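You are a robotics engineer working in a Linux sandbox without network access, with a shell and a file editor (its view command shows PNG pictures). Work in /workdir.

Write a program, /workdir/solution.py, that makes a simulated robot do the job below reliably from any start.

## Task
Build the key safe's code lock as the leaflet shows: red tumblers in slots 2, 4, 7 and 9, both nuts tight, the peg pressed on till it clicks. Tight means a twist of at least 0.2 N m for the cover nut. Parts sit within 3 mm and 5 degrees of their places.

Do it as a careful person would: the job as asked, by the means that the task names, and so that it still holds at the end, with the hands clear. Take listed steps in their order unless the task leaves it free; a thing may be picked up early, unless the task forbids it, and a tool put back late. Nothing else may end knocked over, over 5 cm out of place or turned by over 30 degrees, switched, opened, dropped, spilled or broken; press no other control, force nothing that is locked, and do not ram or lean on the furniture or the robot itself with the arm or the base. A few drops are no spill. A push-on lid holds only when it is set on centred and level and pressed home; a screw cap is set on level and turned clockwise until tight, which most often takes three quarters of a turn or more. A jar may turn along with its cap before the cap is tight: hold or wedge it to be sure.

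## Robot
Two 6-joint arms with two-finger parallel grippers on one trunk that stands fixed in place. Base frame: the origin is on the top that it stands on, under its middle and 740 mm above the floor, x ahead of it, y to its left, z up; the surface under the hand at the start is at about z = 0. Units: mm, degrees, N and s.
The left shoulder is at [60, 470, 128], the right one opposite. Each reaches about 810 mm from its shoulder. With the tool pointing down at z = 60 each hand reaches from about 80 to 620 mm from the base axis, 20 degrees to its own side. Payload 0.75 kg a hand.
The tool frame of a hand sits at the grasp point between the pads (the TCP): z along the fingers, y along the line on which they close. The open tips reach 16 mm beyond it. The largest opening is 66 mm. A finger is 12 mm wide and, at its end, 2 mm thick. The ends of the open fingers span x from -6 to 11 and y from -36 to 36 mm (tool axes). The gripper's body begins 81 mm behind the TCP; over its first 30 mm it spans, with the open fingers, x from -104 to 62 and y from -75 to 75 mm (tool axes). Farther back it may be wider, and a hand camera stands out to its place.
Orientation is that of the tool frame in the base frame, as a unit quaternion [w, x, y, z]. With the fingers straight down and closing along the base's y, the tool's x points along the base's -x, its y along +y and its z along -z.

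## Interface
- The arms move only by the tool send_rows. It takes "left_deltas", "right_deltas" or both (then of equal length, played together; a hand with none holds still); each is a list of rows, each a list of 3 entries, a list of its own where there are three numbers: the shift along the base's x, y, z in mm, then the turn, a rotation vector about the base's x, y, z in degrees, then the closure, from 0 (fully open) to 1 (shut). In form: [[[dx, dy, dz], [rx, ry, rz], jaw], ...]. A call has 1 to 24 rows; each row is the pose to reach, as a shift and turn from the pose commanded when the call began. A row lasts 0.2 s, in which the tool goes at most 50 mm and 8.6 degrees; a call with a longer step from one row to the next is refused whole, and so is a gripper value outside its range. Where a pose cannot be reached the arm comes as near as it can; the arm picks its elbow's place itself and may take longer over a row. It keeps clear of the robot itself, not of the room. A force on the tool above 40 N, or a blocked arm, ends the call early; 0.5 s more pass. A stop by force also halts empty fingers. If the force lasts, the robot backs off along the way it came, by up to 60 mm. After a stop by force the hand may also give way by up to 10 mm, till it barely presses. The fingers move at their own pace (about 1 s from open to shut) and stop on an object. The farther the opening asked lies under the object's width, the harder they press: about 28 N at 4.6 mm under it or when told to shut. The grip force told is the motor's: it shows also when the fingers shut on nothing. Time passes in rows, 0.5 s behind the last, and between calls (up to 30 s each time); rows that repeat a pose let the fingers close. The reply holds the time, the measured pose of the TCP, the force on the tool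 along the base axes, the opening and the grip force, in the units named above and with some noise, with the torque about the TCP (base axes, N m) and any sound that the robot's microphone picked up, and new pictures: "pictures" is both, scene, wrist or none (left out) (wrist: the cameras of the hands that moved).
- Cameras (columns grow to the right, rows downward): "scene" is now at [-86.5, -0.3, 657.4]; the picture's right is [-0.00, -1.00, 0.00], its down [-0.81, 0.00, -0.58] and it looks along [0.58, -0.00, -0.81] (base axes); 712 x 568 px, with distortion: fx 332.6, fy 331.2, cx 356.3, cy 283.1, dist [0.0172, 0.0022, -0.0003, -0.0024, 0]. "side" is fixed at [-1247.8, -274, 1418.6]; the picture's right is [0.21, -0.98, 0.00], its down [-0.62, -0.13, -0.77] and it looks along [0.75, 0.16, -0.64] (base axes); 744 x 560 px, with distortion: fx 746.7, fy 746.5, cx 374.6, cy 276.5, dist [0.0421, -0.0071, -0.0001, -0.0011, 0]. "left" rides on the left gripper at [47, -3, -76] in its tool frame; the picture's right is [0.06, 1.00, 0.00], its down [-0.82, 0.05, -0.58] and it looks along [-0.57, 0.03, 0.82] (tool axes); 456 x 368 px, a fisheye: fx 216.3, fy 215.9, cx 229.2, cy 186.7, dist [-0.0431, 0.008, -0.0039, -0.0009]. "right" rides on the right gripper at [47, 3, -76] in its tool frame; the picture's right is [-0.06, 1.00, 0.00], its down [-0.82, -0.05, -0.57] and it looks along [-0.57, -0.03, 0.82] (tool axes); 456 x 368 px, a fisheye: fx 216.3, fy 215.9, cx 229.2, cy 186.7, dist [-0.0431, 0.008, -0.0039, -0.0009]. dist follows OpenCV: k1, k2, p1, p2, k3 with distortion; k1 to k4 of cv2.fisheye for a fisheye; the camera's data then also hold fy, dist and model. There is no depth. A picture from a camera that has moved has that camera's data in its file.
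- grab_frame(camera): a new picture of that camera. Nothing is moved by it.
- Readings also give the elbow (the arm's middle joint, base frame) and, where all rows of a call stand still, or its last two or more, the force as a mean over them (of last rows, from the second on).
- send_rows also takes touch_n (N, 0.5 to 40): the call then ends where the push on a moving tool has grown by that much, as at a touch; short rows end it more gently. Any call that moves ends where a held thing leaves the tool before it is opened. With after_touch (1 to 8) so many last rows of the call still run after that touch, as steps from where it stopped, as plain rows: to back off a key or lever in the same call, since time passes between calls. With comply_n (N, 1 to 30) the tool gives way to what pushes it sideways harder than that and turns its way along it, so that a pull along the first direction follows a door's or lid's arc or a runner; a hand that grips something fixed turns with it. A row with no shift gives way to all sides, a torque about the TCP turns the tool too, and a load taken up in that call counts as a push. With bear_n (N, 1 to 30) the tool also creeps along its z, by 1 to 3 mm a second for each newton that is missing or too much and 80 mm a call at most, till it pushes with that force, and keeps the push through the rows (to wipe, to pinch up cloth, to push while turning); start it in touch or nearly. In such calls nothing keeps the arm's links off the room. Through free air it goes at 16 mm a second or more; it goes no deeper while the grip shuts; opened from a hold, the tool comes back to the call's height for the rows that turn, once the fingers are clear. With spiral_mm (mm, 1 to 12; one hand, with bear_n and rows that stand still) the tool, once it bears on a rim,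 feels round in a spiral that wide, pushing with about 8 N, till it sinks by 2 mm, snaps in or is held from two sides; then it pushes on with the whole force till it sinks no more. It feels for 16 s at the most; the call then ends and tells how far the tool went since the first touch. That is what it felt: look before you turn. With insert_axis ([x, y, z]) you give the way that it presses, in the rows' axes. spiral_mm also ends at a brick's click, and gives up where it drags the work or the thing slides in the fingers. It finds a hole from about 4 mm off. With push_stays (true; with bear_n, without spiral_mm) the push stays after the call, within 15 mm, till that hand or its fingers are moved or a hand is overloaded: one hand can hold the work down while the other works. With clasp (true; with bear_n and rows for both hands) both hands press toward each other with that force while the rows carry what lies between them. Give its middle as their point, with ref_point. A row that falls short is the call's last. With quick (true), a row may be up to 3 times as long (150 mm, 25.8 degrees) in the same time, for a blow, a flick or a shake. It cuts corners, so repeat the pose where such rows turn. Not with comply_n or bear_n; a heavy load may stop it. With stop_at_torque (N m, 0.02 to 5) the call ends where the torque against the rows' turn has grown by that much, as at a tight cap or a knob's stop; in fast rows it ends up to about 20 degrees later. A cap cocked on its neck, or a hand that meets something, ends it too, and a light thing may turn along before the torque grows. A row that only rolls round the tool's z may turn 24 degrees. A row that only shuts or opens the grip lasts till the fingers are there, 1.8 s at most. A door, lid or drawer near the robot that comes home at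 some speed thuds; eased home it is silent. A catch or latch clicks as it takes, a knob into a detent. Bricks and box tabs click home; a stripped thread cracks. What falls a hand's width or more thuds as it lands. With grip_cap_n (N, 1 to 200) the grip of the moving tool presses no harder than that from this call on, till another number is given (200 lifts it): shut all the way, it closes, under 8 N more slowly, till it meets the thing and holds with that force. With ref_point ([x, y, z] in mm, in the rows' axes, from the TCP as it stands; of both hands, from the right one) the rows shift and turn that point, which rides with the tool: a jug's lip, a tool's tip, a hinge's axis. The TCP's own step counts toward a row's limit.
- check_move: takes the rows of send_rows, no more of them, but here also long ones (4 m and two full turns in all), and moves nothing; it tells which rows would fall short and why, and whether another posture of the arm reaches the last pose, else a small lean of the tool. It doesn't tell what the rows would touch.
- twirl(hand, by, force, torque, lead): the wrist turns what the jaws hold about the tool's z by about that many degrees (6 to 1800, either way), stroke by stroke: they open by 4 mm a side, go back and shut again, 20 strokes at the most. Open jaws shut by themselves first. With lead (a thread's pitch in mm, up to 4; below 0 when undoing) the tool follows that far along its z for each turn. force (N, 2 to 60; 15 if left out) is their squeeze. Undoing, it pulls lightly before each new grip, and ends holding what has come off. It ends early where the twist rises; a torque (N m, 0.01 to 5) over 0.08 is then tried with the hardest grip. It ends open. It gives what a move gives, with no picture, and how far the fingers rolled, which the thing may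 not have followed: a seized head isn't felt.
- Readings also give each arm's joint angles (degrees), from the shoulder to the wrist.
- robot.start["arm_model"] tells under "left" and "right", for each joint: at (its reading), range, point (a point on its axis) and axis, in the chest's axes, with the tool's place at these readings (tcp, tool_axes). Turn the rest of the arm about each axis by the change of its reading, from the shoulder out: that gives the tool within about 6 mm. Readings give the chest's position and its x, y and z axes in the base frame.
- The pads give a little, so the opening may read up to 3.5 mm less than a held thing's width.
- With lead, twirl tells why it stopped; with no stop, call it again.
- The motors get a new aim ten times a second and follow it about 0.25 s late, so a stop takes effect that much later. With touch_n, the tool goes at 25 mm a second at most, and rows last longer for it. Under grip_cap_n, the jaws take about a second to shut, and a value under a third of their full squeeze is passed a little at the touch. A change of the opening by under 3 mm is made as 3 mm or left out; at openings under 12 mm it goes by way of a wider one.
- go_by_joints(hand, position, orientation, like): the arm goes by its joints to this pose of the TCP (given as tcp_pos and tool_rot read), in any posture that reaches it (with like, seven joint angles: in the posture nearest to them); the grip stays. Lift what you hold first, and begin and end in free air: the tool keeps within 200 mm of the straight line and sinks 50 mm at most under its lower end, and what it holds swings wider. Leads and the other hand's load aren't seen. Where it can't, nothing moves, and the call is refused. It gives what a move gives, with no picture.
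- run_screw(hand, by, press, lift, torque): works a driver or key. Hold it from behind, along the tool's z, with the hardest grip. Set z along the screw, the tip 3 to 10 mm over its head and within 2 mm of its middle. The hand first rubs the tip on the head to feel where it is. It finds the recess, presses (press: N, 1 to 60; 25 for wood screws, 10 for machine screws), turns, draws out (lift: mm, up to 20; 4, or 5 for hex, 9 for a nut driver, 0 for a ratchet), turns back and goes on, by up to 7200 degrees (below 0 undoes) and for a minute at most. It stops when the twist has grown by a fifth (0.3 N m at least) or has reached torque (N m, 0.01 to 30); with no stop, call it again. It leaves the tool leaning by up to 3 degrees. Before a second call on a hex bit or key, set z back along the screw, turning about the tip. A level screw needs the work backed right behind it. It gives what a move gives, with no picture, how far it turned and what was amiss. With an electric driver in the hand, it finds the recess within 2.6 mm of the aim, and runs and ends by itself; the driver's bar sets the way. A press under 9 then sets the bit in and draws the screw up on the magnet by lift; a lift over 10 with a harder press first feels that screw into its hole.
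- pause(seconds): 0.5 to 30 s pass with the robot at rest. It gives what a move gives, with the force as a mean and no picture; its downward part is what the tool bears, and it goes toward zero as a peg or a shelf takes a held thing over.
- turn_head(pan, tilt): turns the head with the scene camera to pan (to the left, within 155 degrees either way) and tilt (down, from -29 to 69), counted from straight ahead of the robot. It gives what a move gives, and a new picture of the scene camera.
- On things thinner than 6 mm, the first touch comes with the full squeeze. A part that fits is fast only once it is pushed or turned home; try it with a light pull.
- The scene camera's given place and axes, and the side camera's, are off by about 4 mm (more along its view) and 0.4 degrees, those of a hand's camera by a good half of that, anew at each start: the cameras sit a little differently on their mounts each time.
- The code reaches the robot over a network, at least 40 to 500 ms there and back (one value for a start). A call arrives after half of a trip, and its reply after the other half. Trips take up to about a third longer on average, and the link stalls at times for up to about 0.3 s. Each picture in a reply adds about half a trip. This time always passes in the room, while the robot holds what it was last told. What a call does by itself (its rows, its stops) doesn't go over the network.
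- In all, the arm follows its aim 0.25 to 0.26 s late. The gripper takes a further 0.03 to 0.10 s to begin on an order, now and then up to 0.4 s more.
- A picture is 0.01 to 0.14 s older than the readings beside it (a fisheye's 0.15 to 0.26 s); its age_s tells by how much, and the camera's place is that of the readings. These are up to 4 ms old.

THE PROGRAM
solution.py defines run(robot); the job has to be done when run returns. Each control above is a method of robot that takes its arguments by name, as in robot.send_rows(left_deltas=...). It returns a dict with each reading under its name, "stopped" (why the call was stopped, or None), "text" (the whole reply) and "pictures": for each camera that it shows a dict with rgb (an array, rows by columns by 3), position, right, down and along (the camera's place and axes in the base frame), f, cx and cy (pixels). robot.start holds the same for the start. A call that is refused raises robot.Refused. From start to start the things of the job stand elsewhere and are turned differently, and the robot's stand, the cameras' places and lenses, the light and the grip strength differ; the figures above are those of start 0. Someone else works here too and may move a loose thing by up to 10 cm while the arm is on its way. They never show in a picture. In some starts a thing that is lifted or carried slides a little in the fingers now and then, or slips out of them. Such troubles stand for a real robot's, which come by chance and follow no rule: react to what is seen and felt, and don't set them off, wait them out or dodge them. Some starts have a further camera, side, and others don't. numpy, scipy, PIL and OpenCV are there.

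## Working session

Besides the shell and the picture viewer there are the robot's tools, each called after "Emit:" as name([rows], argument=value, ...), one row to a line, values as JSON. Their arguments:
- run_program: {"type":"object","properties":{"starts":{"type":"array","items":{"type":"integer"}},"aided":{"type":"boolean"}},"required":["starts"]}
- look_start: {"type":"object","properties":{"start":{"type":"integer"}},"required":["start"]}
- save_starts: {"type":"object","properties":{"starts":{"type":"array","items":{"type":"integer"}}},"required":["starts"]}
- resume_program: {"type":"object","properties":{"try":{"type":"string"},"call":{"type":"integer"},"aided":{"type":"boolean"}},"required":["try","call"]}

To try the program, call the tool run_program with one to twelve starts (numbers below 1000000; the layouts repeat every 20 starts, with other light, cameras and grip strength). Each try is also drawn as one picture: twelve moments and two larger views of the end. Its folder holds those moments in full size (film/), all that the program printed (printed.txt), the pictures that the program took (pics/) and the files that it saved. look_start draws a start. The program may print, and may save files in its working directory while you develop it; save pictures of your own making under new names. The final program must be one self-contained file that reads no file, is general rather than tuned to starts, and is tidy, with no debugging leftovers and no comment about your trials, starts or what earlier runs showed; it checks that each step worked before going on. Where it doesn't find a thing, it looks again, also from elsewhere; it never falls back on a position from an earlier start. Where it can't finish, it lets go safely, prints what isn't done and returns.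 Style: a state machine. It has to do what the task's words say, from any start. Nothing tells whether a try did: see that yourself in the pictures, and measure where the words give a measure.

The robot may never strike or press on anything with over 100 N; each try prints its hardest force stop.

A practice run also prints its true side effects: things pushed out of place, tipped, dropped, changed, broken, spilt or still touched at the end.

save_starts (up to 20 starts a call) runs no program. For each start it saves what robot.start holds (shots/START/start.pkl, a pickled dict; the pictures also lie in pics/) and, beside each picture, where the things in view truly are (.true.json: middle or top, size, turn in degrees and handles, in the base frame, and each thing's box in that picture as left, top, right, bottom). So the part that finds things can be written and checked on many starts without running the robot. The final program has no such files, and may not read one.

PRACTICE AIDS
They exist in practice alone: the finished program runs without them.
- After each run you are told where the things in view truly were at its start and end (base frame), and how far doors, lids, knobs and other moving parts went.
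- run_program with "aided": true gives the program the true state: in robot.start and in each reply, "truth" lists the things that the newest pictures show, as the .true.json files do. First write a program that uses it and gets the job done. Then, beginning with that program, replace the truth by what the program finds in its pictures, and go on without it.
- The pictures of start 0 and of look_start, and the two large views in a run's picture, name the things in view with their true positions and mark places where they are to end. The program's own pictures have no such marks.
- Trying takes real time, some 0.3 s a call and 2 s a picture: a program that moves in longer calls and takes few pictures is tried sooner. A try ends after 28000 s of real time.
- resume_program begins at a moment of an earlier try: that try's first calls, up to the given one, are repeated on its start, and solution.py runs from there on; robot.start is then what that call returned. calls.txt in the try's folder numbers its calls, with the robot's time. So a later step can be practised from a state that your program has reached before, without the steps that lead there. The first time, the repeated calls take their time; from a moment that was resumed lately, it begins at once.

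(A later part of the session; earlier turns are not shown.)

```bash
cd /workdir && cat src/60_plan* src/50_arm*
```

```text
# ---------------------------------------------------------------- room to move

FINGER_BALLS = np.array([(x, y, 16 - depth, 0) for depth in (0, 3, 7, 12, 18, 25, 33, 42, 52)
                         for x in np.linspace(-0.8 - 0.37 * depth, 9.4 + 0.21 * depth, 3 + depth // 18)
                         for y in (0.06 * depth, 2.5 + 0.44 * depth)]
                        + [(x, y, z, 16) for x in (-9, 18) for y, z in ((20, -55), (20, -72), (45, -80))])
HAND_BALLS = np.vstack([grid((-9, 19), np.linspace(-60, 60, 6), [-97], [20]), grid((-45, -80), [0], [-105], [30]),
                        grid([0], [0], (-135, -170, -200), [40]), (48, 0, -84, 22)])
FOREARM_BALLS = grid(np.linspace(0, 300, 7), [0], [0], [34])
SHOULDER_BALL = np.array([[0, 0, 300, 27.0]])
LEAFLET_FOOT, LEAFLET_LEAN = 228.0, 28.0
LOOSE_LAYER = block((0, 0), 2000, 2000, 45, -200)


def furniture(base, leaflet_foot=LEAFLET_FOOT):
    """The leaflet behind the board, and the robot's mast, its shoulders and the walls beside them."""
    leaflet = Box(shift(leaflet_foot) @ turn(Y, LEAFLET_LEAN) @ shift(80, 0, 170), np.array([80, 345, 170]))
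    fixed = [block((0, 0), 50, 50, 30), block((0, 0), 26, 26, 700)]
    for side in (1, -1):
        fixed += [block((60, 470 * side), 95, 95, 25), block((60, 470 * side), 62, 62, 190),
                  block((0, 785 * side), 2000, 200, 2000)]
    return [leaflet, *moved(base, fixed)]


def clearances(arm, q, opening, boxes, load=None):
    """For each posture, how near the arm and the points of its load come to each box."""
    upper, fore, _, tool = arm.frames(np.atleast_2d(q))
    fingers = [np.c_[finger, FINGER_BALLS[:, 3]] for finger in both_fingers(FINGER_BALLS[:, :3], opening)]
    hand = np.vstack([*fingers, HAND_BALLS] + ([] if load is None else [np.c_[load, np.zeros(len(load))]]))
    links = ((tool, hand), (fore, FOREARM_BALLS), (upper, SHOULDER_BALL))
    centres = np.concatenate([carry(frame, balls[:, :3]) for frame, balls in links], 1)
    radii = np.concatenate([balls[:, 3] for _, balls in links])
    low = centres[..., 2].min(0) - radii < 130
    result = np.full((len(centres), len(boxes)), 30.0)
    for i, box in enumerate(boxes):
        chosen = low | (box.half[2] > 50)
        if chosen.any():
            away = distances([box], centres[:, chosen].reshape(-1, 3)).reshape(len(centres), -1) - radii[chosen]
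            result[:, i] = away.min(1)
    return result


def route(arm, goal, boxes, load=None):
    """Joint targets that lead to the goal and keep clear of the boxes."""
    boxes = boxes + [LOOSE_LAYER]
    opening = max(arm.opening, FULL_OPENING * (1 - arm.jaw))
    wanted = np.minimum(clearances(arm, [arm.q, goal], opening, boxes, load).min(0) - 1.5, 14)

    def raised(q, height):
        return arm.joints(shift(0, 0, height) @ arm.tool(q)).clip(*JOINT_LIMITS)

    def hub(y):
        return np.r_[arm.joints(shift(30, arm.sign * y, 190) @ DOWN)[:5], (arm.q[5] + goal[5]) / 2].clip(*JOINT_LIMITS)

    heights = sorted(itertools.product((0, 40, 90), repeat=2), key=sum)
    ways = [([raised(arm.q, a)] if a else []) + middle + ([raised(goal, b)] if b else []) + [goal]
            for middle in ([], [hub(140)], [hub(280)]) for a, b in heights]
    spare = []
    for way in ways:
        postures = np.vstack([np.linspace(a, b, int(3 * arm.rows_for(a, b)) + 3) for a, b in zip([arm.q] + way, way)])
        spare.append((clearances(arm, postures, opening, boxes, load) - wanted).min())
        if spare[-1] >= 0:
            return way
    if max(spare) < -8:
        raise Setback("no free way for the arm")
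    return ways[np.argmax(spare)]


def best_posture(arm, tools, costs, opening, boxes, margin):
    """The joint angles of the cheapest of these tool poses that is in reach and has room, or None."""
    q = arm.joints(tools)
    costs = costs + strain(q) + np.abs(q - arm.q)[:, 3:].sum(1) / 200
    order = np.argsort(costs)[:np.isfinite(costs).sum()]
    for first in range(0, len(order), 40):
        batch = order[first:first + 40]
        free = clearances(arm, q[batch], opening, boxes).min(1) > margin
        if free.any():
            return q[batch[free.argmax()]]
    return None


def leaning_tools(tilts):
    """Tool turns that point down, or off that by the given angles toward all sides, with any roll."""
    side, tilt, roll = np.array([row for row in grid(range(0, 360, 30), tilts, range(0, 360, 30))
                                 if row[1] or not row[0]]).T
    return turn(Z, side) @ turn(Y, tilt) @ turn(Z, roll) @ DOWN


def viewpoint(arm, point, distance, boxes, earlier):
    """A posture from which the hand camera sees the point, and from another side than in the earlier views."""
    tools = shift(*point) @ leaning_tools((0, 15, 30, 45)) @ shift(6, 0, -distance)
    eyes = (tools @ arm.mount)[:, :3, 3]
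    others = [box for box, away in zip(boxes, distances(boxes, point)[:, 0]) if away > 3]
    costs = (angle_between(eyes - point, [0, 0, 1]) / 15 - 2) ** 2 / 2
    costs += 3 * hidden(eyes, point[None], others, 2)
    for view in earlier:
        costs += (np.maximum(42 - angle_between(eyes - point, view.pose[:3, 3] - point), 0) / 10) ** 2
    return best_posture(arm, tools, costs, FULL_OPENING, boxes, 14)


# ---------------------------------------------------------------- how to take a part and where to put it

PAD_POINTS = grid(np.linspace(-0.5, 9, 5), [0], (9, 11, 13, 15))
BACK_OFF = 32.0
SPOTS = grid((-85, 95, 125, 155), range(-300, 301, 40), [MAT_TOP + 15])


@dataclass(eq=False)
class Transfer:
    """One pick and place. The part goes from origin to goal; grasp is the tool's pose in the part's frame."""
    arm: Arm
    part: Part
    origin: np.ndarray
    grasp: np.ndarray
    width: float
    opening: float
    cost: float
    goal: np.ndarray = None
    to_seat: bool = False


def backed_off(tools, distance=BACK_OFF):
    """Tool poses moved up, within the plane of the pads."""
    across = tools[..., :3, 1]
    up = unit((0, 0, 1) - across * across[..., 2:])
    return shift(*np.moveaxis(up * distance, -1, 0)) @ tools


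def room_along(arm, tools, opening, boxes):
    """The room at the tool poses and above them. The ground may come nearer than other things."""
    q = arm.joints(np.concatenate([backed_off(tools, height) for height in (0, 14, BACK_OFF)]))
    room = clearances(arm, q, opening, boxes)
    room[:, [box in BOARD_BOXES[:2] for box in boxes]] += 1.5
    return room.min(1).reshape(3, -1).min(0)


def effort_at(arm, tools):
    """The strain at the tool poses and above them. What the arm has tried in vain costs more, or is ruled out."""
    low, high = arm.joints(tools), arm.joints(backed_off(tools, BACK_OFF + 8))
    repeats = sum((norm(tools[:, :3, 3] - pose[:3, 3], axis=1) < 25)
                  & (np.sum(tools[:, :3, :3] * pose[:3, :3], (1, 2)) > 2.7) for pose in arm.tried)
    usable = (np.abs(high - low).max(-1) < 45) & (repeats < 2)
    return np.where(usable, np.maximum(strain(low), strain(high)) + 3 * repeats, np.inf)


def picks(arm, part, boxes, margin):
    """The ways in which the arm can take the part where it lies."""
    found = []
    for pinch in part.kind.pinches:
        slope = abs((part.pose @ pinch.frame)[2, 1])
        if slope > (0.3 if part.kind.round else 0.72):
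            continue
        x, z, pitch = np.array([(*spot, pitch) for spot in pinch.spots for pitch in range(0, 360, 10)]).T
        on_face = shift(x, 0, z) @ turn(Y, pitch)
        on_face = np.vstack([on_face, on_face @ turn(Z, 180)]) @ shift(*-PAD)
        touching = (np.abs(carry(on_face, PAD_POINTS)[..., ::2]) < pinch.face).all(-1).mean(-1)
        grasps = pinch.frame @ on_face
        tools = part.pose @ grasps
        costs = effort_at(arm, tools) + (tilt_of(tools) / 60) ** 2 + pinch.cost + 5 * slope ** 2
        costs += 4 * (1 - touching) ** 2 + np.tile(np.abs(x) + np.abs(z), 2) / 20
        chosen = np.flatnonzero(np.isfinite(costs) & (tools[:, 2, 2] < -0.45) & (touching > 0.4))
        for slack, extra in ((14, 0), (7, 1)):
            if len(chosen):
                room = room_along(arm, tools[chosen], pinch.width + slack, boxes)
                tight = 0.4 * np.maximum(5 - room, 0) + extra
                found += [Transfer(arm, part, part.pose, grasps[i], pinch.width, pinch.width + slack, costs[i] + cost)
                          for i, cost in zip(chosen[room > margin], tight[room > margin])]
                chosen = chosen[room < 3]
    return sorted(found, key=lambda pick: pick.cost)


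def complete(options, goals, goal_costs, boxes, tilt_weight):
    """The cheapest of one arm's picks, with the one of the goals that it can be brought to; or None."""
    if not options or not len(goals):
        return None
    grasps = np.array([pick.grasp for pick in options])
    goal_of, pick_of = np.nonzero((goals[:, 2, :3] @ grasps[:, :3, 2].T < -0.3)
                                  & (np.abs(goals[:, 2, :3] @ grasps[:, :3, 1].T) < 0.1))
    tools = goals[goal_of] @ grasps[pick_of]
    costs = np.array([pick.cost for pick in options])[pick_of] + goal_costs[goal_of]
    costs += tilt_weight * (tilt_of(tools) / 45) ** 2 + effort_at(options[0].arm, tools)
    order = np.argsort(costs)[:np.isfinite(costs).sum()]
    misses = np.zeros(len(options))
    for i in order:
        pick = options[pick_of[i]]
        if misses[pick_of[i]] < 6 and misses.sum() < 600:
            if room_along(pick.arm, tools[i][None], pick.width + 8, boxes)[0] > 2.5:
                return replace(pick, goal=goals[goal_of[i]], cost=costs[i])
            misses[pick_of[i]] += 1
    return None


def spots_for(part, rests, boxes):
    """Poses in which the part can be set down on a free piece of the mat, and what each costs.

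    A lying part is easiest to stand up when its top points toward a shoulder; it is never laid the same way again.
    """
    room = distances([box for box in boxes if box not in BOARD_BOXES[:2]], SPOTS).min(0)
    goals, costs = [], []
    for rest in rests:
        spare = room - norm(carry(rest, part.kind.corners)[:, :2], axis=1).max()
        cost = (np.maximum(45 - spare, 0) / 20) ** 2 + np.abs(np.abs(SPOTS[:, 1]) - 60) / 200
        cost[(spare < 14) | (norm(SPOTS - part.centre, axis=1) < 30)] = np.inf
        turns = [turn(Z, yaw) @ rest @ symmetry for yaw in range(0, 360, 30) for symmetry in part.kind.symmetries]
        turns = np.unique(np.round(turns, 9) + 0.0, axis=0)
        awkward = 3 * np.abs(turns[:, 0, 2] + 0.85) + 3 * (np.abs(turns[:, :2, 2] @ part.pose[:2, 2]) > 0.94)
        for i in np.argsort(cost)[:min(8, np.isfinite(cost).sum())]:
            goals += list(rested(part.kind, rest, SPOTS[i], MAT_TOP) @ inv(rest) @ turns)
            costs += list(cost[i] + awkward)
    return np.array(goals), np.array(costs)


def plan_transfer(arms, part, seat, boxes, margin):
    """Takes the part to its seat if that can be done; else to a free spot, as near to upright as can be."""
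    options = [picks(arm, part, boxes, margin) for arm in arms]

    def cheapest(goals, costs, tilt_weight):
        plans = [complete(ways, goals, costs, boxes, tilt_weight) for ways in options]
        return min(filter(None, plans), key=lambda plan: plan.cost, default=None)

    if not any(options):
        return None
    if seat is not None:
        plan = cheapest(seat @ part.kind.symmetries, np.zeros(len(part.kind.symmetries)), 1.5)
        if plan:
            return replace(plan, to_seat=True)
    for rests in part.kind.rests:
        plan = cheapest(*spots_for(part, rests, boxes), 0.7)
        if plan:
            return plan
    return None


def plan_set_down(transfer, boxes):
    """A spot for the part in the fingers: resting on a face if that can be done, else as it hangs, or where it was."""
    part, transfer = transfer.part, replace(transfer, to_seat=False)
    hanging = shift(*-part.centre) @ part.pose
    for rests in [] if part.kind is COVER else [*part.kind.rests, [hanging]]:
        plan = complete([transfer], *spots_for(part, rests, boxes), boxes, 0.7)
        if plan:
            return plan
    return replace(transfer, goal=transfer.origin)
# ---------------------------------------------------------------- the arms

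UPPER_ARM, FOREARM, WRIST_TO_TCP = np.array([59.55, 0.0, 300.0]), 300.0, 199.75
JOINT_LIMITS = np.array([[-150, -60, -72, -150, 10, -165], [150, 66, 81, 150, 120, 165]])
STIFFNESS = np.array([0.75, 4.6, 3.96, 0.18, 0.65, 0.18])  # N m per degree
DROOP = np.diag([0, 0.78, 0.62, 0.57, 0.42, 0])  # degrees per unit of gravity load
DROOP[1, 2], DROOP[1, 4], DROOP[2, 4] = 0.77, 0.2, 0.25
FULL_OPENING = 66.0
TIP, PAD = np.array([4.3, 0.0, 16.0]), np.array([3.8, 0.0, 12.5])
DOWN = turn(Y, 180)


def chain(shoulder, q):
    """The frames of upper arm, forearm, wrist and tool in the base frame."""
    q = np.moveaxis(q, -1, 0)
    upper = shift(*shoulder) @ turn(Z, q[0]) @ turn(Y, q[1])
    fore = upper @ shift(*UPPER_ARM) @ turn(Y, q[2])
    wrist = fore @ shift(FOREARM) @ turn(X, q[3]) @ turn(Y, q[4])
    return upper, fore, wrist, wrist @ turn(X, q[5]) @ shift(WRIST_TO_TCP) @ turn(Y, 90)


def inverse_chain(shoulder, tool):
    """The joint angles for tool poses in the base frame; out of reach, the elbow comes out straight."""
    wrist = tool[..., :3, 3] - WRIST_TO_TCP * tool[..., :3, 2] - shoulder
    out, up, reach, upper = np.hypot(wrist[..., 0], wrist[..., 1]), wrist[..., 2], norm(wrist, axis=-1), norm(UPPER_ARM)
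    cosine = (upper ** 2 + reach ** 2 - FOREARM ** 2) / (2 * upper * reach)
    rise = np.arctan2(up, out) + np.arccos(np.clip(cosine, -1, 1))
    waist = np.degrees(np.arctan2(wrist[..., 1], wrist[..., 0]))
    lean = np.degrees(np.arctan2(UPPER_ARM[2], UPPER_ARM[0]) - rise)
    slope = -np.degrees(np.arctan2(up - upper * np.sin(rise), out - upper * np.cos(rise)))
    m = turn(Y, -slope) @ turn(Z, -waist) @ tool @ turn(Y, -90)
    hand = np.degrees([np.arctan2(m[..., 1, 0], -m[..., 2, 0]), np.arccos(m[..., 0, 0].clip(-1, 1)),
                       np.arctan2(m[..., 0, 1], m[..., 0, 2])])
    return np.stack([waist, lean, slope - lean, *hand], -1)


def strain(q):
    """How awkward a posture is: infinite beyond the joints' ranges, high toward the ends of elbow and wrist."""
    within = ((q > JOINT_LIMITS[0]) & (q < JOINT_LIMITS[1])).all(-1)
    cost = (np.maximum(np.abs(q[..., 2]) - 45, 0) / 20) ** 2 + (np.maximum(35 - q[..., 4], 0) / 20) ** 2
    return np.where(within, cost + (q[..., 3] / 110) ** 2 + (q[..., 5] / 300) ** 2, np.inf)


def both_fingers(points, opening):
    """Points given on the finger at +y, measured from its pad, for both fingers in the tool frame."""
    points = np.asarray(points) + (0, opening / 2, 0)
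    return np.stack([points, points * (1, -1, 1)])


FINGER_EDGES = (((-0.8, 0, 15.2), (-26.4, 7.05, -55), (1, 1, 0), 0.04, 0.6, 24),
                ((9.4, 0.16, 15.2), (20.2, 24.7, -40), (0, -1, 0), 0.06, 0.6, 20),
                ((-0.8, 0, 15.2), (9.4, 0, 15.2), (0, 0, -1), 0.2, 0.8, 8))
FINGER_PIECES = (((-0.6, 0, 16), (9.3, 0, 16), (9.3, 2.4, 16), (21, 24, -40), (21, 5, -40), (-24, 6, -58),
                  (-22, 30, -58)),
                 ((27, 5, -46), (27, 30, -46), (34, 7, -58), (34, 36, -58), (30, 7, -78), (30, 60, -78),
                  (-22, 7, -78), (-22, 60, -78), (-22, 6, -55)))


def find_mount(view, opening):
    """Corrects the camera's pose in the tool frame by the outline of the open fingers."""
    rows = [(np.add(a, t * np.subtract(b, a)), unit(np.subtract(b, a)), inward)
            for a, b, inward, first, last, count in FINGER_EDGES for t in np.linspace(first, last, count)]
    points, tangents, inwards = (both_fingers(column, width).reshape(-1, 3)
                                 for column, width in zip(zip(*rows), (opening, 0, 0)))
    light = np.sqrt(np.minimum(view.rgb.max(2), 150))
    normals = edge_normals(view, points, tangents, inwards)[1]
    shifts = grid(*[range(-8, 9)] * 3)
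    pixels = view.project(points - shifts[:, None])
    contrast = sample(light, pixels - 3 * normals) - 1.5 * sample(light, pixels + 3 * normals)
    x = np.r_[shifts[contrast.mean(1).argmax()], 0, 0, 0]
    for reach in (6, 4, 2, 2):
        pixels, normals, _ = edge_normals(view, points, tangents, inwards, nudge(view.pose, x))
        found, strength = seek_edges(light if reach > 2 else view.rgb.mean(2) / 10, pixels, normals, reach)
        normals *= (strength > 0.25)[:, None]
        x = solve(lambda x: np.sum((view.project(points, nudge(view.pose, x)) - found) * normals, 1),
                  x, np.diag([0.1, 0.1, 0.1, 200, 200, 200]), reach / 4)[0]
    return nudge(view.pose, x)


class Arm:
    """One arm: learns how its true pose differs from its readings, and how its joints trail a command."""

    OFFSET, PLAY, SAG, BASE, TOOL = (slice(i, i + 6) for i in range(0, 30, 6))
    PLAY_SPREAD = np.array([0.05, 0.05, 0.06, 0.1, 0.1, 0.15])
    BOARD_CREEP = np.array([0.05, 0.05, 0, 0, 0, 0.005])

    def __init__(self, robot, side, base):
        self.robot, self.side, self.base = robot, side, base
        self.sign = 1 if side == "left" else -1
        self.shoulder = np.array([60.0, 470.0 * self.sign, 128.0])
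        self.parking = np.array([-8.0 * self.sign, -8, 10, 0, 88, -8 * self.sign])
        self.error = np.zeros(30)
        self.spread = np.diag(np.r_[0.9, 0.7, 0.8, 2.2, 2, 2, self.PLAY_SPREAD, 0, 0.3, 0.4, 0.3, 0.3, 0,
                                    4, 4, 0.5, 0.15, 0.15, 0.4, 0.4, 0.4, 0.4, 0.2, 0.2, 0.2] ** 2)
        self.trail = np.c_[np.zeros(6), [0.24, 0.55, 0.43, 0.06, 0.03, 0.3]]
        self.trail_spread = np.tile(np.diag([0.15, 0.08]) ** 2, (6, 1, 1))
        self.q, self.command, self.jaw, self.clicked = None, None, 0.0, False
        self.tried = []
        self.read(robot.start)
        view = View(self.picture)
        view.pose = inv(chain(self.shoulder, self.q)[3]) @ view.pose
        self.mount = find_mount(view, self.opening)

    def read(self, reply):
        reading = shift(*reply[self.side + "_tcp_pos"])
        reading[:3, :3] = Rotation.from_quat(np.roll(reply[self.side + "_tool_rot"], -1)).as_matrix()
        q = inverse_chain(self.shoulder, reading)
        if self.q is not None:
            keep = np.ones(30)
            keep[self.PLAY] = np.exp(-np.abs(q - self.q).mean() / 10 - 0.08)
            self.error *= keep
            self.spread *= np.outer(keep, keep)
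            self.spread[self.PLAY, self.PLAY] += np.diag((1 - keep[self.PLAY] ** 2) * self.PLAY_SPREAD ** 2)
        self.q, self.reply, self.opening = q, reply, reply[self.side + "_opening"]
        self.picture = (reply.get("pictures") or {}).get(self.side)
        self.clicked |= bool(re.search("heard:.*(snap|click)", reply.get("text", "")))

    def gravity_load(self, q):
        upper, fore, wrist, tool = chain(self.shoulder, q)
        load = np.zeros(np.shape(q))
        load[..., 1], load[..., 2] = -upper[..., 2, 0], fore[..., 2, 2]
        moment = np.cross(tool[..., :3, 2], [0, 0, -1])
        load[..., 3], load[..., 4] = np.sum(moment * fore[..., :3, 0], -1), np.sum(moment * wrist[..., :3, 1], -1)
        return load

    def deviation(self, q, error):
        """How far the joints truly stand from their readings."""
        return error[self.OFFSET] + error[self.PLAY] + error[self.SAG] * self.gravity_load(q)

    def frames(self, q=None, error=None):
        q, error = self.q if q is None else q, self.error if error is None else error
        base = nudge(self.base, error[self.BASE])
        *links, tool = (base @ frame for frame in chain(self.shoulder, q + self.deviation(q, error)))
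        return *links, tool @ twist(error[self.TOOL])

    def tool(self, q=None, error=None):
        return self.frames(q, error)[3]

    def joints(self, tool):
        """The readings at which the tool truly has these poses."""
        in_base = inv(nudge(self.base, self.error[self.BASE])) @ tool @ inv(twist(self.error[self.TOOL]))
        q = inverse_chain(self.shoulder, in_base)
        return q - self.deviation(q, self.error)

    def look(self, bench):
        """A picture of the hand camera; what it shows of the bench corrects the arm's model."""
        view = View(self.picture or self.robot.grab_frame(camera=self.side)["pictures"][self.side])
        self.picture = None
        for piece in FINGER_PIECES:
            for finger in both_fingers(piece, self.opening):
                between = (finger + finger[:, None]).reshape(-1, 3) / 2
                cv2.fillConvexPoly(view.clear, cv2.convexHull(view.project(between, self.mount).astype(np.int32)), 0)
        view.clear = cv2.erode(view.clear, np.ones((7, 7)), borderValue=0)
        view.pose = self.tool() @ self.mount
        jacobian = np.array([gap(view.pose, self.tool(error=self.error + step) @ self.mount)
                             for step in np.eye(30) * 0.01]).T * 100
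        self.spread[self.BASE, self.BASE] += np.diag(self.BOARD_CREEP ** 2)
        cross = self.spread @ jacobian.T
        covariance = jacobian @ cross
        information = bench.register(view, covariance, lost=np.trace(covariance[3:, 3:]) > 2)
        if information is not None:
            for _ in range(2):
                self.error += cross @ np.linalg.solve(covariance, gap(self.tool() @ self.mount, view.pose))
            self.spread -= cross @ np.linalg.solve(np.eye(6) + information @ covariance, information) @ cross.T
            self.spread = (self.spread + self.spread.T) / 2
        return add_cues(view)

    def lead(self, q, heading):
        """The command that brings the joints to q against gravity and friction."""
        return q - self.gravity_load(q) @ DROOP.T + self.trail[:, 0] + heading * self.trail[:, 1]

    def learn_trail(self, heading, travel):
        miss = self.command - self.lead(self.q, heading)
        for j in range(6):
            self.trail_spread[j, 0, 0] += 5e-5 + 2e-4 * travel[:3].mean()
            if abs(heading[j]) > 0.9 and travel[j] > 0.4:
                row = np.array([1, heading[j]])
                cross = self.trail_spread[j] @ row
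                gain = cross / (row @ cross + 0.2 ** 2)
                self.trail[j] += gain * miss[j].clip(-0.6, 0.6)
                self.trail_spread[j] -= np.outer(gain, cross)

    def take_command(self):
        """Commands the present pose outright, so that rows can count from a pose that is known."""
        command = self.lead(self.q, 0)
        pose = chain(self.shoulder, command)[3]
        try:
            self.read(self.robot.go_by_joints(
                hand=self.side, position=pose[:3, 3].tolist(), like=list(self.reply[self.side + "_joint angles"]),
                orientation=np.roll(Rotation.from_matrix(pose[:3, :3]).as_quat(), 1).tolist()))
            self.command = self.q if self.reply["stopped"] else command
        except self.robot.Refused:  # after a stop, the robot holds the pose that it reads
            self.command = self.q

    def send(self, steps, picture=False, **options):
        """Sends rows. Tells whether they ran to their end; only a stop at a torque is no setback."""
        rows = [[step[:3].tolist(), step[3:].tolist(), self.jaw] for step in steps]
        if picture:
            options["pictures"] = "wrist"
        command, self.command = self.command, None
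        self.read(self.robot.send_rows(**{self.side + "_deltas": rows}, **options))
        stopped = self.reply["stopped"]
        if not stopped and "out of reach" not in self.reply["text"]:
            self.command = command
        if stopped and "torque" not in stopped:
            raise Setback(stopped)
        return not stopped

    def rows_for(self, start, end):
        """How many rows the even way between two sets of joint angles takes."""
        poses = chain(self.shoulder, np.linspace(start, end, 13))[3]
        turned = Rotation.from_matrix((inv(poses[:-1]) @ poses[1:])[:, :3, :3]).magnitude()
        return 12 * max(norm(np.diff(poses[:, :3, 3], axis=0), axis=1).max() / 46, np.degrees(turned.max()) / 8)

    def play(self, commands, picture=False, **options):
        if self.command is None:
            self.take_command()
        poses = [chain(self.shoulder, self.command)[3]]
        for start, end in zip([self.command, *commands], commands):
            poses.extend(chain(self.shoulder, np.linspace(start, end, int(self.rows_for(start, end)) + 2)[1:])[3])
        poses += [poses[-1]] * picture
        self.command = commands[-1]
        for first in range(0, len(poses) - 1, 24):
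            steps = [gap(poses[first], pose) for pose in poses[first + 1:first + 25]]
            self.send(steps, picture and first + 25 >= len(poses), **options)

    def drive(self, path, picture=False):
        """Goes through joint targets, one to a row where they lie close. Gives the joints' last headings."""
        path = np.atleast_2d(path)
        heading = np.tanh(np.diff(np.vstack([self.q, path]), axis=0) / 0.04)
        self.play(self.lead(path, heading), picture)
        return heading[-1]

    def move(self, path, picture=False):
        """Drives through free air and eases into the goal."""
        path, before = np.vstack([self.q, path]), self.q
        rows = self.rows_for(*path[-2:])
        easing = [path[-1] + (path[-2] - path[-1]) * left / rows for left in (0.5, 0.1) if rows > 2.5 * left]
        heading = self.drive([*path[1:-1], *easing, path[-1]], picture)
        if self.command is not None:
            self.learn_trail(heading, np.abs(self.q - before))

    def line(self, goal, step=12.0):
        """Joint targets along the straight line to a tool pose."""
        start = self.tool()
        way = gap(start, goal)
        count = int(max(norm(way[:3]) / step, norm(way[3:]) / 6)) + 1
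        path = self.joints(np.array([nudge(start, way * (i + 1) / count) for i in range(count)]))
        return np.unwrap(np.vstack([self.q, path]), period=360, axis=0)[1:].clip(*JOINT_LIMITS * 1.04)

    def push(self, newtons, picture=False):
        """Presses down on what the tool touches."""
        lever = (self.tool(self.q + np.eye(6) * 0.01)[:, 2, 3] - self.tool()[2, 3]) / np.radians(0.01) / 1000
        deflection = -newtons * lever / STIFFNESS
        self.play([self.lead(self.q, np.tanh(deflection / 0.2)) + deflection], picture)

    def roll(self, angle, pace=22.0, **options):
        """Turns the last joint alone to that angle. Tells whether it got there."""
        if self.command is None:
            self.take_command()
        way = angle - self.command[5]
        axis = np.r_[0, 0, 0, chain(self.shoulder, self.command)[3][:3, 2]]
        self.command = np.r_[self.command[:5], angle]
        calls = int(abs(way) / pace / 23) + 1
        steps = np.linspace(0, way / calls, int(abs(way) / calls / pace) + 2)[1:, None] * axis
        return all(self.send(steps, **options) for _ in range(calls))

    def twist_to(self, angle):
        """Rolls the upright hand clockwise. Gives the torque with which it ends, its own friction included."""
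        self.roll(angle)
        return self.reply[self.side + "_moment"][2]

    def set_opening(self, opening):
        """The opening for the rows to come."""
        self.jaw = float(np.clip(1 - opening / FULL_OPENING, 0, 1))

    def grip(self, opening, picture=False):
        self.set_opening(opening)
        self.send(np.zeros((1 + picture, 6)), picture)
```

```bash
cd /workdir && cat src/40_parts.py
```

```text
# ---------------------------------------------------------------- the parts

def chamfered(half, inset=0.0, length=0.0):
    """Corners of a block whose top and bottom ends taper."""
    x, y, z = half
    signs = grid((1, -1), (1, -1), (1, -1))
    return np.vstack([signs * (x, y, z - length), signs * (x - inset, y - inset, z)])


def lathe(*profile):
    """Corners of a turned shape, from pairs of radius and height."""
    return carry(turn(Z, np.arange(0, 360, 15)), [(radius, 0, height) for radius, height in profile]).reshape(-1, 3)


@dataclass
class Pinch:
    """Two opposite faces to grip, across y of the frame, with their half size and the spots (x, z) for the pads."""
    frame: np.ndarray
    width: float
    face: tuple
    spots: np.ndarray
    cost: float = 0.0


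def all_round(width, height, offsets):
    """Pinches across a turned shape, best at that height."""
    return [Pinch(shift(0, 0, height) @ turn(Z, spin), width, (99, 99), grid([0], offsets))
            for spin in range(0, 180, 15)]


@dataclass(eq=False)
class Kind:
    """A sort of part. Its frame is in the middle of its bounding box, with z up as it is built in.

    rests holds the ways it can lie, in groups by the number of quarter turns that bring it upright.
    """
    name: str
    colour: str
    pieces: list
    rests: list
    pinches: list
    round: bool = False
    reversible: bool = True
    bore: float = 0.0

    def __post_init__(self):
        self.corners = np.vstack(self.pieces)
        self.half = self.corners.max(0)
        self.boxes = [Box(shift(*(p.max(0) + p.min(0)) / 2), np.ptp(p, axis=0) / 2) for p in self.pieces]
        self.symmetries = turn(Z, np.arange(0, 360, 15 if self.round else 180 if self.reversible else 360))
        if self.reversible:
            self.symmetries = np.vstack([self.symmetries, self.symmetries @ turn(X, 180)])


@dataclass(eq=False)
class Part:
    kind: Kind
    pose: np.ndarray
    score: float = 0.0
    exact: bool = False
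    seated: bool = False

    @property
    def centre(self):
        return self.pose[:3, 3]


UPRIGHT, ON_SIDE, ON_END, INVERTED = np.eye(4), turn(X, 90), turn(Y, 90), turn(X, 180)
TUMBLER = ([chamfered((7, 4, 14), 1.3, 2.5)], [[UPRIGHT], [ON_SIDE, ON_END]],
           [Pinch(UPRIGHT, 8, (7, 11.5), grid((-3, 0, 3), (-7, 0, 7))),
            Pinch(turn(Z, 90), 14, (4, 11.5), grid((-3.5, -2, 0, 2, 3.5), (-7, 0, 7))),
            Pinch(ON_SIDE, 28, (6, 3), grid((-2, 0, 2), (-2, 0, 2)), 2)])
RED, BLUE = Kind("red tumbler", "red", *TUMBLER), Kind("blue tumbler", "blue", *TUMBLER)
SLIDE = Kind("slide", "yellow", [chamfered((49.7, 5.7, 11.7))], [[UPRIGHT], [ON_END], [ON_SIDE]],
             [Pinch(UPRIGHT, 12, (50, 10), grid((-20, 0, 20), (-6, 0, 6))),
              Pinch(ON_SIDE, 24, (49, 5), grid((-20, 0, 20), (-2, 0, 2)))])
SPRING = Kind("spring", "steel", [lathe((7, -13), (7, 13))], [[UPRIGHT], [ON_SIDE]],
              all_round(14, 0, (-8, -4, 0, 4, 8)), round=True, bore=5.2)
NUT = Kind("nut", "yellow", [lathe((13.2, -2.5), (13.2, 6.5)), lathe((8, -6.5), (8, -2.5))],
           [[UPRIGHT], [ON_SIDE], [INVERTED]], all_round(26, 1, (-2.5, 0, 3)), round=True, reversible=False, bore=3.1)
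PEG = Kind("peg", "yellow", [lathe((9, -13), (9, -0.8)), lathe((5.2, -1), (5.2, 10)), lathe((7.9, 9.6), (7.9, 13))],
           [[UPRIGHT], [turn(X, 94)], [INVERTED]], all_round(18, -6, (0, 2.5)), round=True, reversible=False)
COVER = Kind("cover", "black",
             [chamfered((45, 98, 2)) - (0, 0, 11), chamfered((16, 22, 6)) - (0, 0, 3), lathe((3.5, 3), (3.5, 13))],
             [[UPRIGHT]], [Pinch(UPRIGHT, 44, (16, 9), grid([0], [-2.5])),
                           Pinch(turn(Z, 90), 32, (22, 9), grid([0], [-2.5]), 3)], reversible=False)
KINDS = [COVER, SLIDE, NUT, PEG, RED, BLUE, SPRING]


# ---------------------------------------------------------------- finding the parts

GREYS = ("steel", "black")
MAT_GRID = grid(range(-105, 200, 8), range(-340, 341, 8), [MAT_TOP])


def tints(rgb):
    """For each colour, a contrast that is about zero or less on table, mat, wood and metal."""
    red, green, blue = np.moveaxis(rgb, -1, 0)
    return {"red": red - 1.7 * green + 0.7 * blue, "blue": blue - green,
            "yellow": green - blue - 1.4 * np.maximum(red - green, 0)}


def glare(view, yellow):
    """The blown-out patches that are edged with yellow, and so are brass."""
    green = view.rgb[..., 1]
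    count, labels = cv2.connectedComponents((green > max(0.9 * green.max(), 190)).astype(np.uint8))
    around = (cv2.dilate(labels.astype(np.float32), disc(7)).astype(int) * (labels == 0)).ravel()
    share = np.bincount(around, yellow.ravel(), count) / np.bincount(around, minlength=count).clip(1)
    return (share[labels] > 0.12) & (labels > 0)


def add_cues(view):
    """Gives a placed view, for each colour, a vote from -1 to 1 per pixel and an image for exact edges."""
    pixels = view.project(MAT_GRID)
    mat = sample(view.rgb, pixels)[sample(view.clear, pixels) > 0]
    mat = np.vstack([mat[(mat[:, 1] > 1.2 * mat[:, 0]) & (mat[:, 1] > 25)], (80, 117, 110)])
    balance = (65, 100, 102) / np.median(mat / mat[:, 1:2], 0) / np.percentile(mat[:, 1], 75)
    rgb = view.rgb * balance.astype(np.float32)
    log = np.log(rgb + 4)
    chroma = tints(log)
    view.edges = {colour: tint - 0.2 * rgb[..., 1] for colour, tint in tints(rgb).items()}
    chroma["yellow"][glare(view, chroma["yellow"] > 0.35)] = 0.7
    chroma["yellow"] = cv2.morphologyEx(chroma["yellow"], cv2.MORPH_CLOSE, disc(5 if view.fisheye else 1))
    brass = 0.5 * rgb[..., 1] - 0.8 * rgb[..., 2]  # high also on walls that mirror the mat
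    view.edges["yellow"] = np.where(chroma["yellow"] > 0.69, brass.clip(0), brass)
    view.votes = {colour: ((chroma[colour] - limit) / 0.1).clip(-1, 1)
                  for colour, limit in (("red", 0.2), ("blue", 0.17), ("yellow", 0.35))}
    view.votes["red"] = np.minimum(view.votes["red"], (log[..., 0] - log[..., 2]) / 0.1).clip(-1, 1)
    grey = np.minimum((log[..., 0] - log[..., 1] + 0.3) / 0.06, (0.2 - np.abs(chroma["blue"])) / 0.06)
    grey = np.minimum(grey, -view.votes["red"]).clip(-1, 1)
    size = 7 if view.fisheye else 3
    light = log[..., 1]
    view.edges["bore"] = rgb[..., 0]
    groove = np.minimum((cv2.morphologyEx(light, cv2.MORPH_CLOSE, disc(5 * size)) - light - 0.4) / 0.1, grey)
    if not view.fisheye:
        speck = grey - cv2.dilate(cv2.morphologyEx(grey, cv2.MORPH_OPEN, disc(13)), disc(3)) - 1
        groove = np.maximum(groove, speck)
    steel = np.minimum(cv2.dilate(groove, disc(size)), cv2.morphologyEx(grey, cv2.MORPH_CLOSE, disc(size)))
    view.votes["steel"] = cv2.morphologyEx(steel, cv2.MORPH_OPEN, disc(size)).clip(-1, 1)
    view.votes["black"] = np.minimum(grey, (4.65 - light) / 0.1).clip(-1, 1)
    view.edges["steel"] = 15 * cv2.GaussianBlur(view.votes["steel"], (0, 0), 1)
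    view.edges["black"] = 10 * log[..., 0] - 40 * light
    for votes in view.votes.values():
        votes *= view.clear
    return view


def outline(view, kind, pose, count=48):
    """Points on the part's outline as the camera sees it: in its own frame, as pixels, and their normals."""
    eye = carry(inv(pose), view.pose[:3, 3])[0]
    ahead = unit(-eye)
    across = np.linalg.svd(ahead[None])[2][1:] * norm(eye)

    def flat(points):
        return ((points - eye) @ across.T / np.maximum((points - eye) @ ahead, 1)[:, None]).astype(np.float32)

    pieces = kind.pieces
    if kind is SLIDE:  # a face that is seen at a grazing angle is a mirror and does not show as brass
        facing = np.abs(unit(eye - np.sign(eye) * kind.half * np.eye(3))).diagonal() * (np.abs(eye) > kind.half)
        pieces = [kind.corners[((kind.corners * eye > 0) & (facing >= min(0.25, facing.max()))).any(1)]]
    rings = [piece[cv2.convexHull(flat(piece), returnPoints=False)[:, 0]] for piece in pieces]
    lengths = [np.r_[0, np.cumsum(norm(flat(np.roll(ring, -1, 0)) - flat(ring), axis=1))] for ring in rings]
    spacing = min(max(length[-1] for length in lengths) / count, 4 if kind is COVER else 1.8)
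    rows = []
    for ring, length in zip(rings, lengths):
        places = np.arange(spacing / 2, length[-1], spacing)
        index = np.searchsorted(length, places) - 1
        sides = np.roll(ring, -1, 0)[index] - ring[index]
        points = ring[index] + sides * ((places - length[index]) / np.diff(length)[index])[:, None]
        others = [flat(other) for other in rings if other is not ring]
        free = [all(cv2.pointPolygonTest(other, point, True) < -0.7 for other in others)
                for point in flat(points).tolist()]
        rows.append(np.hstack([points, unit(sides), unit(points - ring.mean(0))])[free])
    points, tangents, outwards = np.split(np.vstack(rows), 3, 1)
    pixels, normals, _ = edge_normals(view, points, tangents, outwards, inv(pose) @ view.pose)
    return points, pixels, normals


def bore_rim(view, kind, pose):
    """The same for the mouth of the part's bore, if that faces the camera."""
    camera = inv(pose) @ view.pose
    around = lathe((1, 0))[:24 if kind.bore and abs(unit(camera[:3, 3])[2]) > 0.5 else 0]
    points = kind.bore * around + (0, 0, np.copysign(kind.half[2], camera[2, 3]))
    return points, *edge_normals(view, points, np.cross(around, [0, 0, 1]), -around, camera)[:2]


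def refine(views, kind, pose, boxes, freedom, reaches=(4, 2, 2)):
    """Fits the outline in all views. The rows of freedom are the ways in which the pose may be off.

    Gives the pose and the share of the outline that lies on edges.
    """
    x, met, seen, whole = np.zeros(7), 0, 0, 0
    prior = np.diag(np.r_[np.zeros(6), 8.0])
    prior[:6, :6] = inv(freedom.T @ freedom) / 2
    for stage, reach in enumerate(reaches):
        matches, seen, whole = [], 0, 0
        for view, trace in itertools.product(views, (outline, bore_rim)):
            points, pixels, normals = trace(view, kind, nudge(pose, x))
            shown = sample(view.clear, pixels) > 0
            shown &= ~hidden(view.pose[:3, 3], carry(nudge(pose, x), points), boxes, 0.3)
            seen, whole = seen + shown.sum(), whole + len(shown)
            votes = view.votes[kind.colour]
            image = view.edges[kind.colour] if stage >= len(reaches) - 2 or kind is COVER else 15 * votes
            image = view.edges["bore"] if trace is bore_rim else image
            found, strength = seek_edges(image, pixels[shown], normals[shown], reach)
            inside = sample(votes, found - (2.5 if view.fisheye else 1.2) * normals[shown])
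            good = (strength > 1.5) & ((inside > -0.5) | (trace is bore_rim))
            matches.append((view, points[shown][good], found[good], normals[shown][good]))

        def residuals(x):
            trial, blur = nudge(pose, x), x[6]
            return blur + np.concatenate([np.sum((view.project(carry(trial, points)) - found) * normals, 1)
                                          for view, points, found, normals in matches])

        x = solve(residuals, x, prior, reach / 3)[0]
        x[6] = np.clip(x[6], -0.6, 0.6)
        met = np.sum(np.exp(-residuals(x) ** 2 / 2))
    return nudge(pose, x), met / max(seen, 0.2 * whole)


def rested(kind, rotation, point, height):
    """The pose in which the part, so turned, rests at that place on a surface of that height."""
    return shift(point[0], point[1], height - carry(rotation, kind.corners)[:, 2].min()) @ rotation


def paint(image, view, pieces, pose, origin=(0, 0)):
    for piece in pieces:
        pixels = np.round((view.project(carry(pose, piece)) - origin) * 16).astype(np.int32)
        cv2.fillConvexPoly(image, cv2.convexHull(pixels), 1, cv2.LINE_8, 4)
    return image


def postures(kind, leaning):
    """The turns in which a part may be found, in one group for each way of resting or leaning."""
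    rests = sum(kind.rests, [])
    if leaning:
        rests = [turn(X, tilt) @ turn(Z, spin) for tilt in range(0, 91 if kind.reversible else 181, 30)
                 for spin in ([0] if kind.round or tilt == 0 else range(0, 180, 45))]
    step = 30 if leaning else 6 if kind.half.max() > 30 else 15
    span = 90 if kind is COVER or kind.reversible and not leaning else 180
    return [turn(Z, [0] if kind.round and tilt_of(rest) < 1 else range(-span, span, step)) @ rest for rest in rests]


RESTING, PROPPED, LEANING = (np.diag(spread) for spread in (
    (6, 6, 0.2, 0.3, 0.3, 20), (6, 6, 4, 1.5, 1.5, 20), (6, 6, 6, 20, 20, 20)))


def match(bench, views, votes, kind, point, eye, leaning):
    """The part of that kind which best fits what the eye sees at the point, and the square mm of votes it covers."""
    steps = np.arange(-18, 18.1, 1.5) * (2.5 if kind is COVER else 1)
    places = grid(point[0] + steps, point[1] + steps, range(-12, 25, 3) if leaning else [6 if kind is COVER else 0])
    places[:, 2] = (places[:, 2] + bench.support_height(places)).clip(0)
    support, close = bench.support_height(point)[0], views[0].fisheye

    def best_place(rotation):
        pose, covered = rested(kind, rotation, point, support), 0
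        pose[:3, 3] = point + (eye - point) * (pose[2, 3] - point[2]) / (eye[2] - point[2])
        centres = places + pose[:3, 3] - (*point[:2], support)
        for view, image in zip(views, votes):
            scale = view.focal[0] / norm(view.pose[:3, 3] - pose[:3, 3])
            size, reach = int(1.3 * norm(kind.half) * scale) + 2, int(1.7 * steps[-1] * scale) + 2
            middle = view.project(pose[:3, 3])
            shape = paint(np.zeros((2 * size + 1,) * 2, np.float32), view, kind.pieces, pose, middle - size)
            window = cv2.getRectSubPix(image, (2 * (size + reach) + 1,) * 2, middle.tolist())
            response = cv2.matchTemplate(window, shape, cv2.TM_CCORR) / float(scale ** 2 * len(views))
            covered += sample(response, view.project(centres) - middle + reach)
        return covered.max(), shift(*centres[covered.argmax()]) @ rotation

    def best_of(guesses, count):
        return sorted(guesses, key=lambda guess: -guess[0])[:count]

    groups = [[UPRIGHT]] if kind is SPRING and close else postures(kind, leaning)
    guesses = [guess for group in groups for guess in best_of(map(best_place, group), 2)]
    freedom = LEANING if leaning else PROPPED if kind is COVER and close else RESTING
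    fits = []
    for covered, pose in best_of(guesses, 12 if close else 1):
        pose, score = refine(views, kind, pose, bench.boxes(), freedom, (7, 4, 3, 2, 2) if close else (2, 2))
        corners = carry(pose, kind.corners)
        afloat, sunk = distances(bench.boxes(), corners).min(), -distances(BOARD_BOXES[:2], corners).min()
        if leaning:
            score -= 0.1 * max(afloat - 2, sunk - 2.5, 0)
        fits.append((Part(kind, pose, score, close and score > 0.5), covered))
    return max(fits, key=lambda fit: fit[0].score)


def find_parts(bench, views, within, kinds):
    """Adds to the bench the parts of these kinds that show at places for which within() holds."""
    for colour in dict.fromkeys(kind.colour for kind in kinds):
        votes = [view.votes[colour].copy() for view in views]
        open_pixels = [(image > 0).astype(np.uint8) for image in votes]

        def explain(pieces, pose):
            for view, image, pixels in zip(views, votes, open_pixels):
                shape = paint(np.zeros_like(pixels), view, pieces, pose)
                image[shape > 0] = 0
                pixels[cv2.dilate(shape, disc(7 if view.fisheye else 3)) > 0] = 0

        for part in bench.parts:
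            if part.kind.colour == colour or colour == "steel":
                explain(part.kind.pieces, part.pose)
        if colour in GREYS:
            for box in bench.fixtures()[2:]:
                explain([chamfered(box.half)], box.pose)
        for view, pixels in zip(views, open_pixels):
            eye = view.pose[:3, 3]
            for _ in range(20):
                _, labels, stats, middles = cv2.connectedComponentsWithStats(pixels)
                middles = np.nan_to_num(middles)
                points = view.hit(middles, bench.support_height(view.hit(middles, 25)) + 10)
                areas = stats[:, cv2.CC_STAT_AREA] * (norm(points - eye, axis=1) / view.focal[0]) ** 2
                areas *= within(points) & (np.arange(len(areas)) > 0)
                blob = areas.argmax()
                if areas[blob] < (4000 if colour == "black" else 60 if view.fisheye else 30):
                    break
                sorts = [kind for kind in kinds if kind.colour == colour and (kind is not SLIDE or areas[blob] > 400)]
                best = None
                for leaning in (False, True)[:1 + (view.fisheye and colour not in GREYS)] if sorts else ():
                    fits = [match(bench, views, votes, kind, points[blob], eye, leaning) for kind in sorts]
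                    part, covered = max(fits, key=lambda fit: fit[1] * (fit[0].score + 0.3))
                    if covered > 0 and within(part.centre[None]) and part.score > (best.score + 0.15 if best else 0.25):
                        best = part
                    if part.score > 0.7:
                        break
                before = pixels[labels == blob].sum()
                if best:
                    bench.parts.append(best)
                    explain(best.kind.pieces, best.pose)
                if pixels[labels == blob].sum() > 0.85 * before:
                    pixels[labels == blob] = 0


COIL_PITCH, COIL_RADIUS, COILS_SEEN = 3.6, 6.2, 0.43


def coil_wave(places, to_eye):
    """The stripes of the coils as a complex wave, as they show through these places of the spring's frame."""
    to_eye = to_eye / norm(to_eye[:2])
    nearest = places - np.outer(places[:, :2] @ to_eye[:2], to_eye)
    depth = np.sqrt(np.maximum(COIL_RADIUS ** 2 - np.sum(nearest[:, :2] ** 2, 1), 0))
    x, y, z = (nearest + np.outer(depth, to_eye)).T
    weight = depth ** 3 * (SPRING.half[2] - np.abs(z)).clip(0, 1)
    return weight / weight.sum() * np.exp(1j * (2 * np.pi * z / COIL_PITCH - np.arctan2(y, x)))


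def find_coils(bench, views, point, radius, pitch=0.8):
    """Seeks the spring lying on its side, which shows by its stripes on any ground. Gives pose and score."""
    steps, window = (pitch * np.arange(-count, count + 1) for count in (int(radius / pitch) + 25, 25))
    places, offsets = point + grid(steps, steps, [0]), grid(window, window, [0])
    places[:, 2] = bench.support_height(places if radius > 10 else point) + SPRING.half[0]
    turns = turn(Z, np.arange(0, 180, 10 if radius > 10 else 4)) @ ON_SIDE
    scores = np.zeros((len(turns), len(places)))
    for view in views:
        pixels = view.project(places).reshape(len(steps), -1, 2)
        light = sample(np.log(view.rgb[..., 1] + 20), pixels)
        light = (light - cv2.GaussianBlur(light, (0, 0), 1.2)) * sample(view.clear, pixels)
        for score, rotation in zip(scores, turns[:, :3, :3]):
            wave = coil_wave(offsets @ rotation, (view.pose[:3, 3] - point) @ rotation).reshape(len(window), -1)
            stripes = np.hypot(cv2.filter2D(light, -1, wave.real), cv2.filter2D(light, -1, wave.imag))
            score += (stripes / np.sqrt(cv2.filter2D(light ** 2, -1, np.abs(wave)) / 2 + 2e-4)).ravel() / len(views)
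    scores[:, norm((places - point)[:, :2], axis=1) > radius] = 0
    i, j = np.unravel_index(scores.argmax(), scores.shape)
    return find_coils(bench, views, places[j], 8) if radius > 10 else (shift(*places[j]) @ turns[i], scores[i, j])
```

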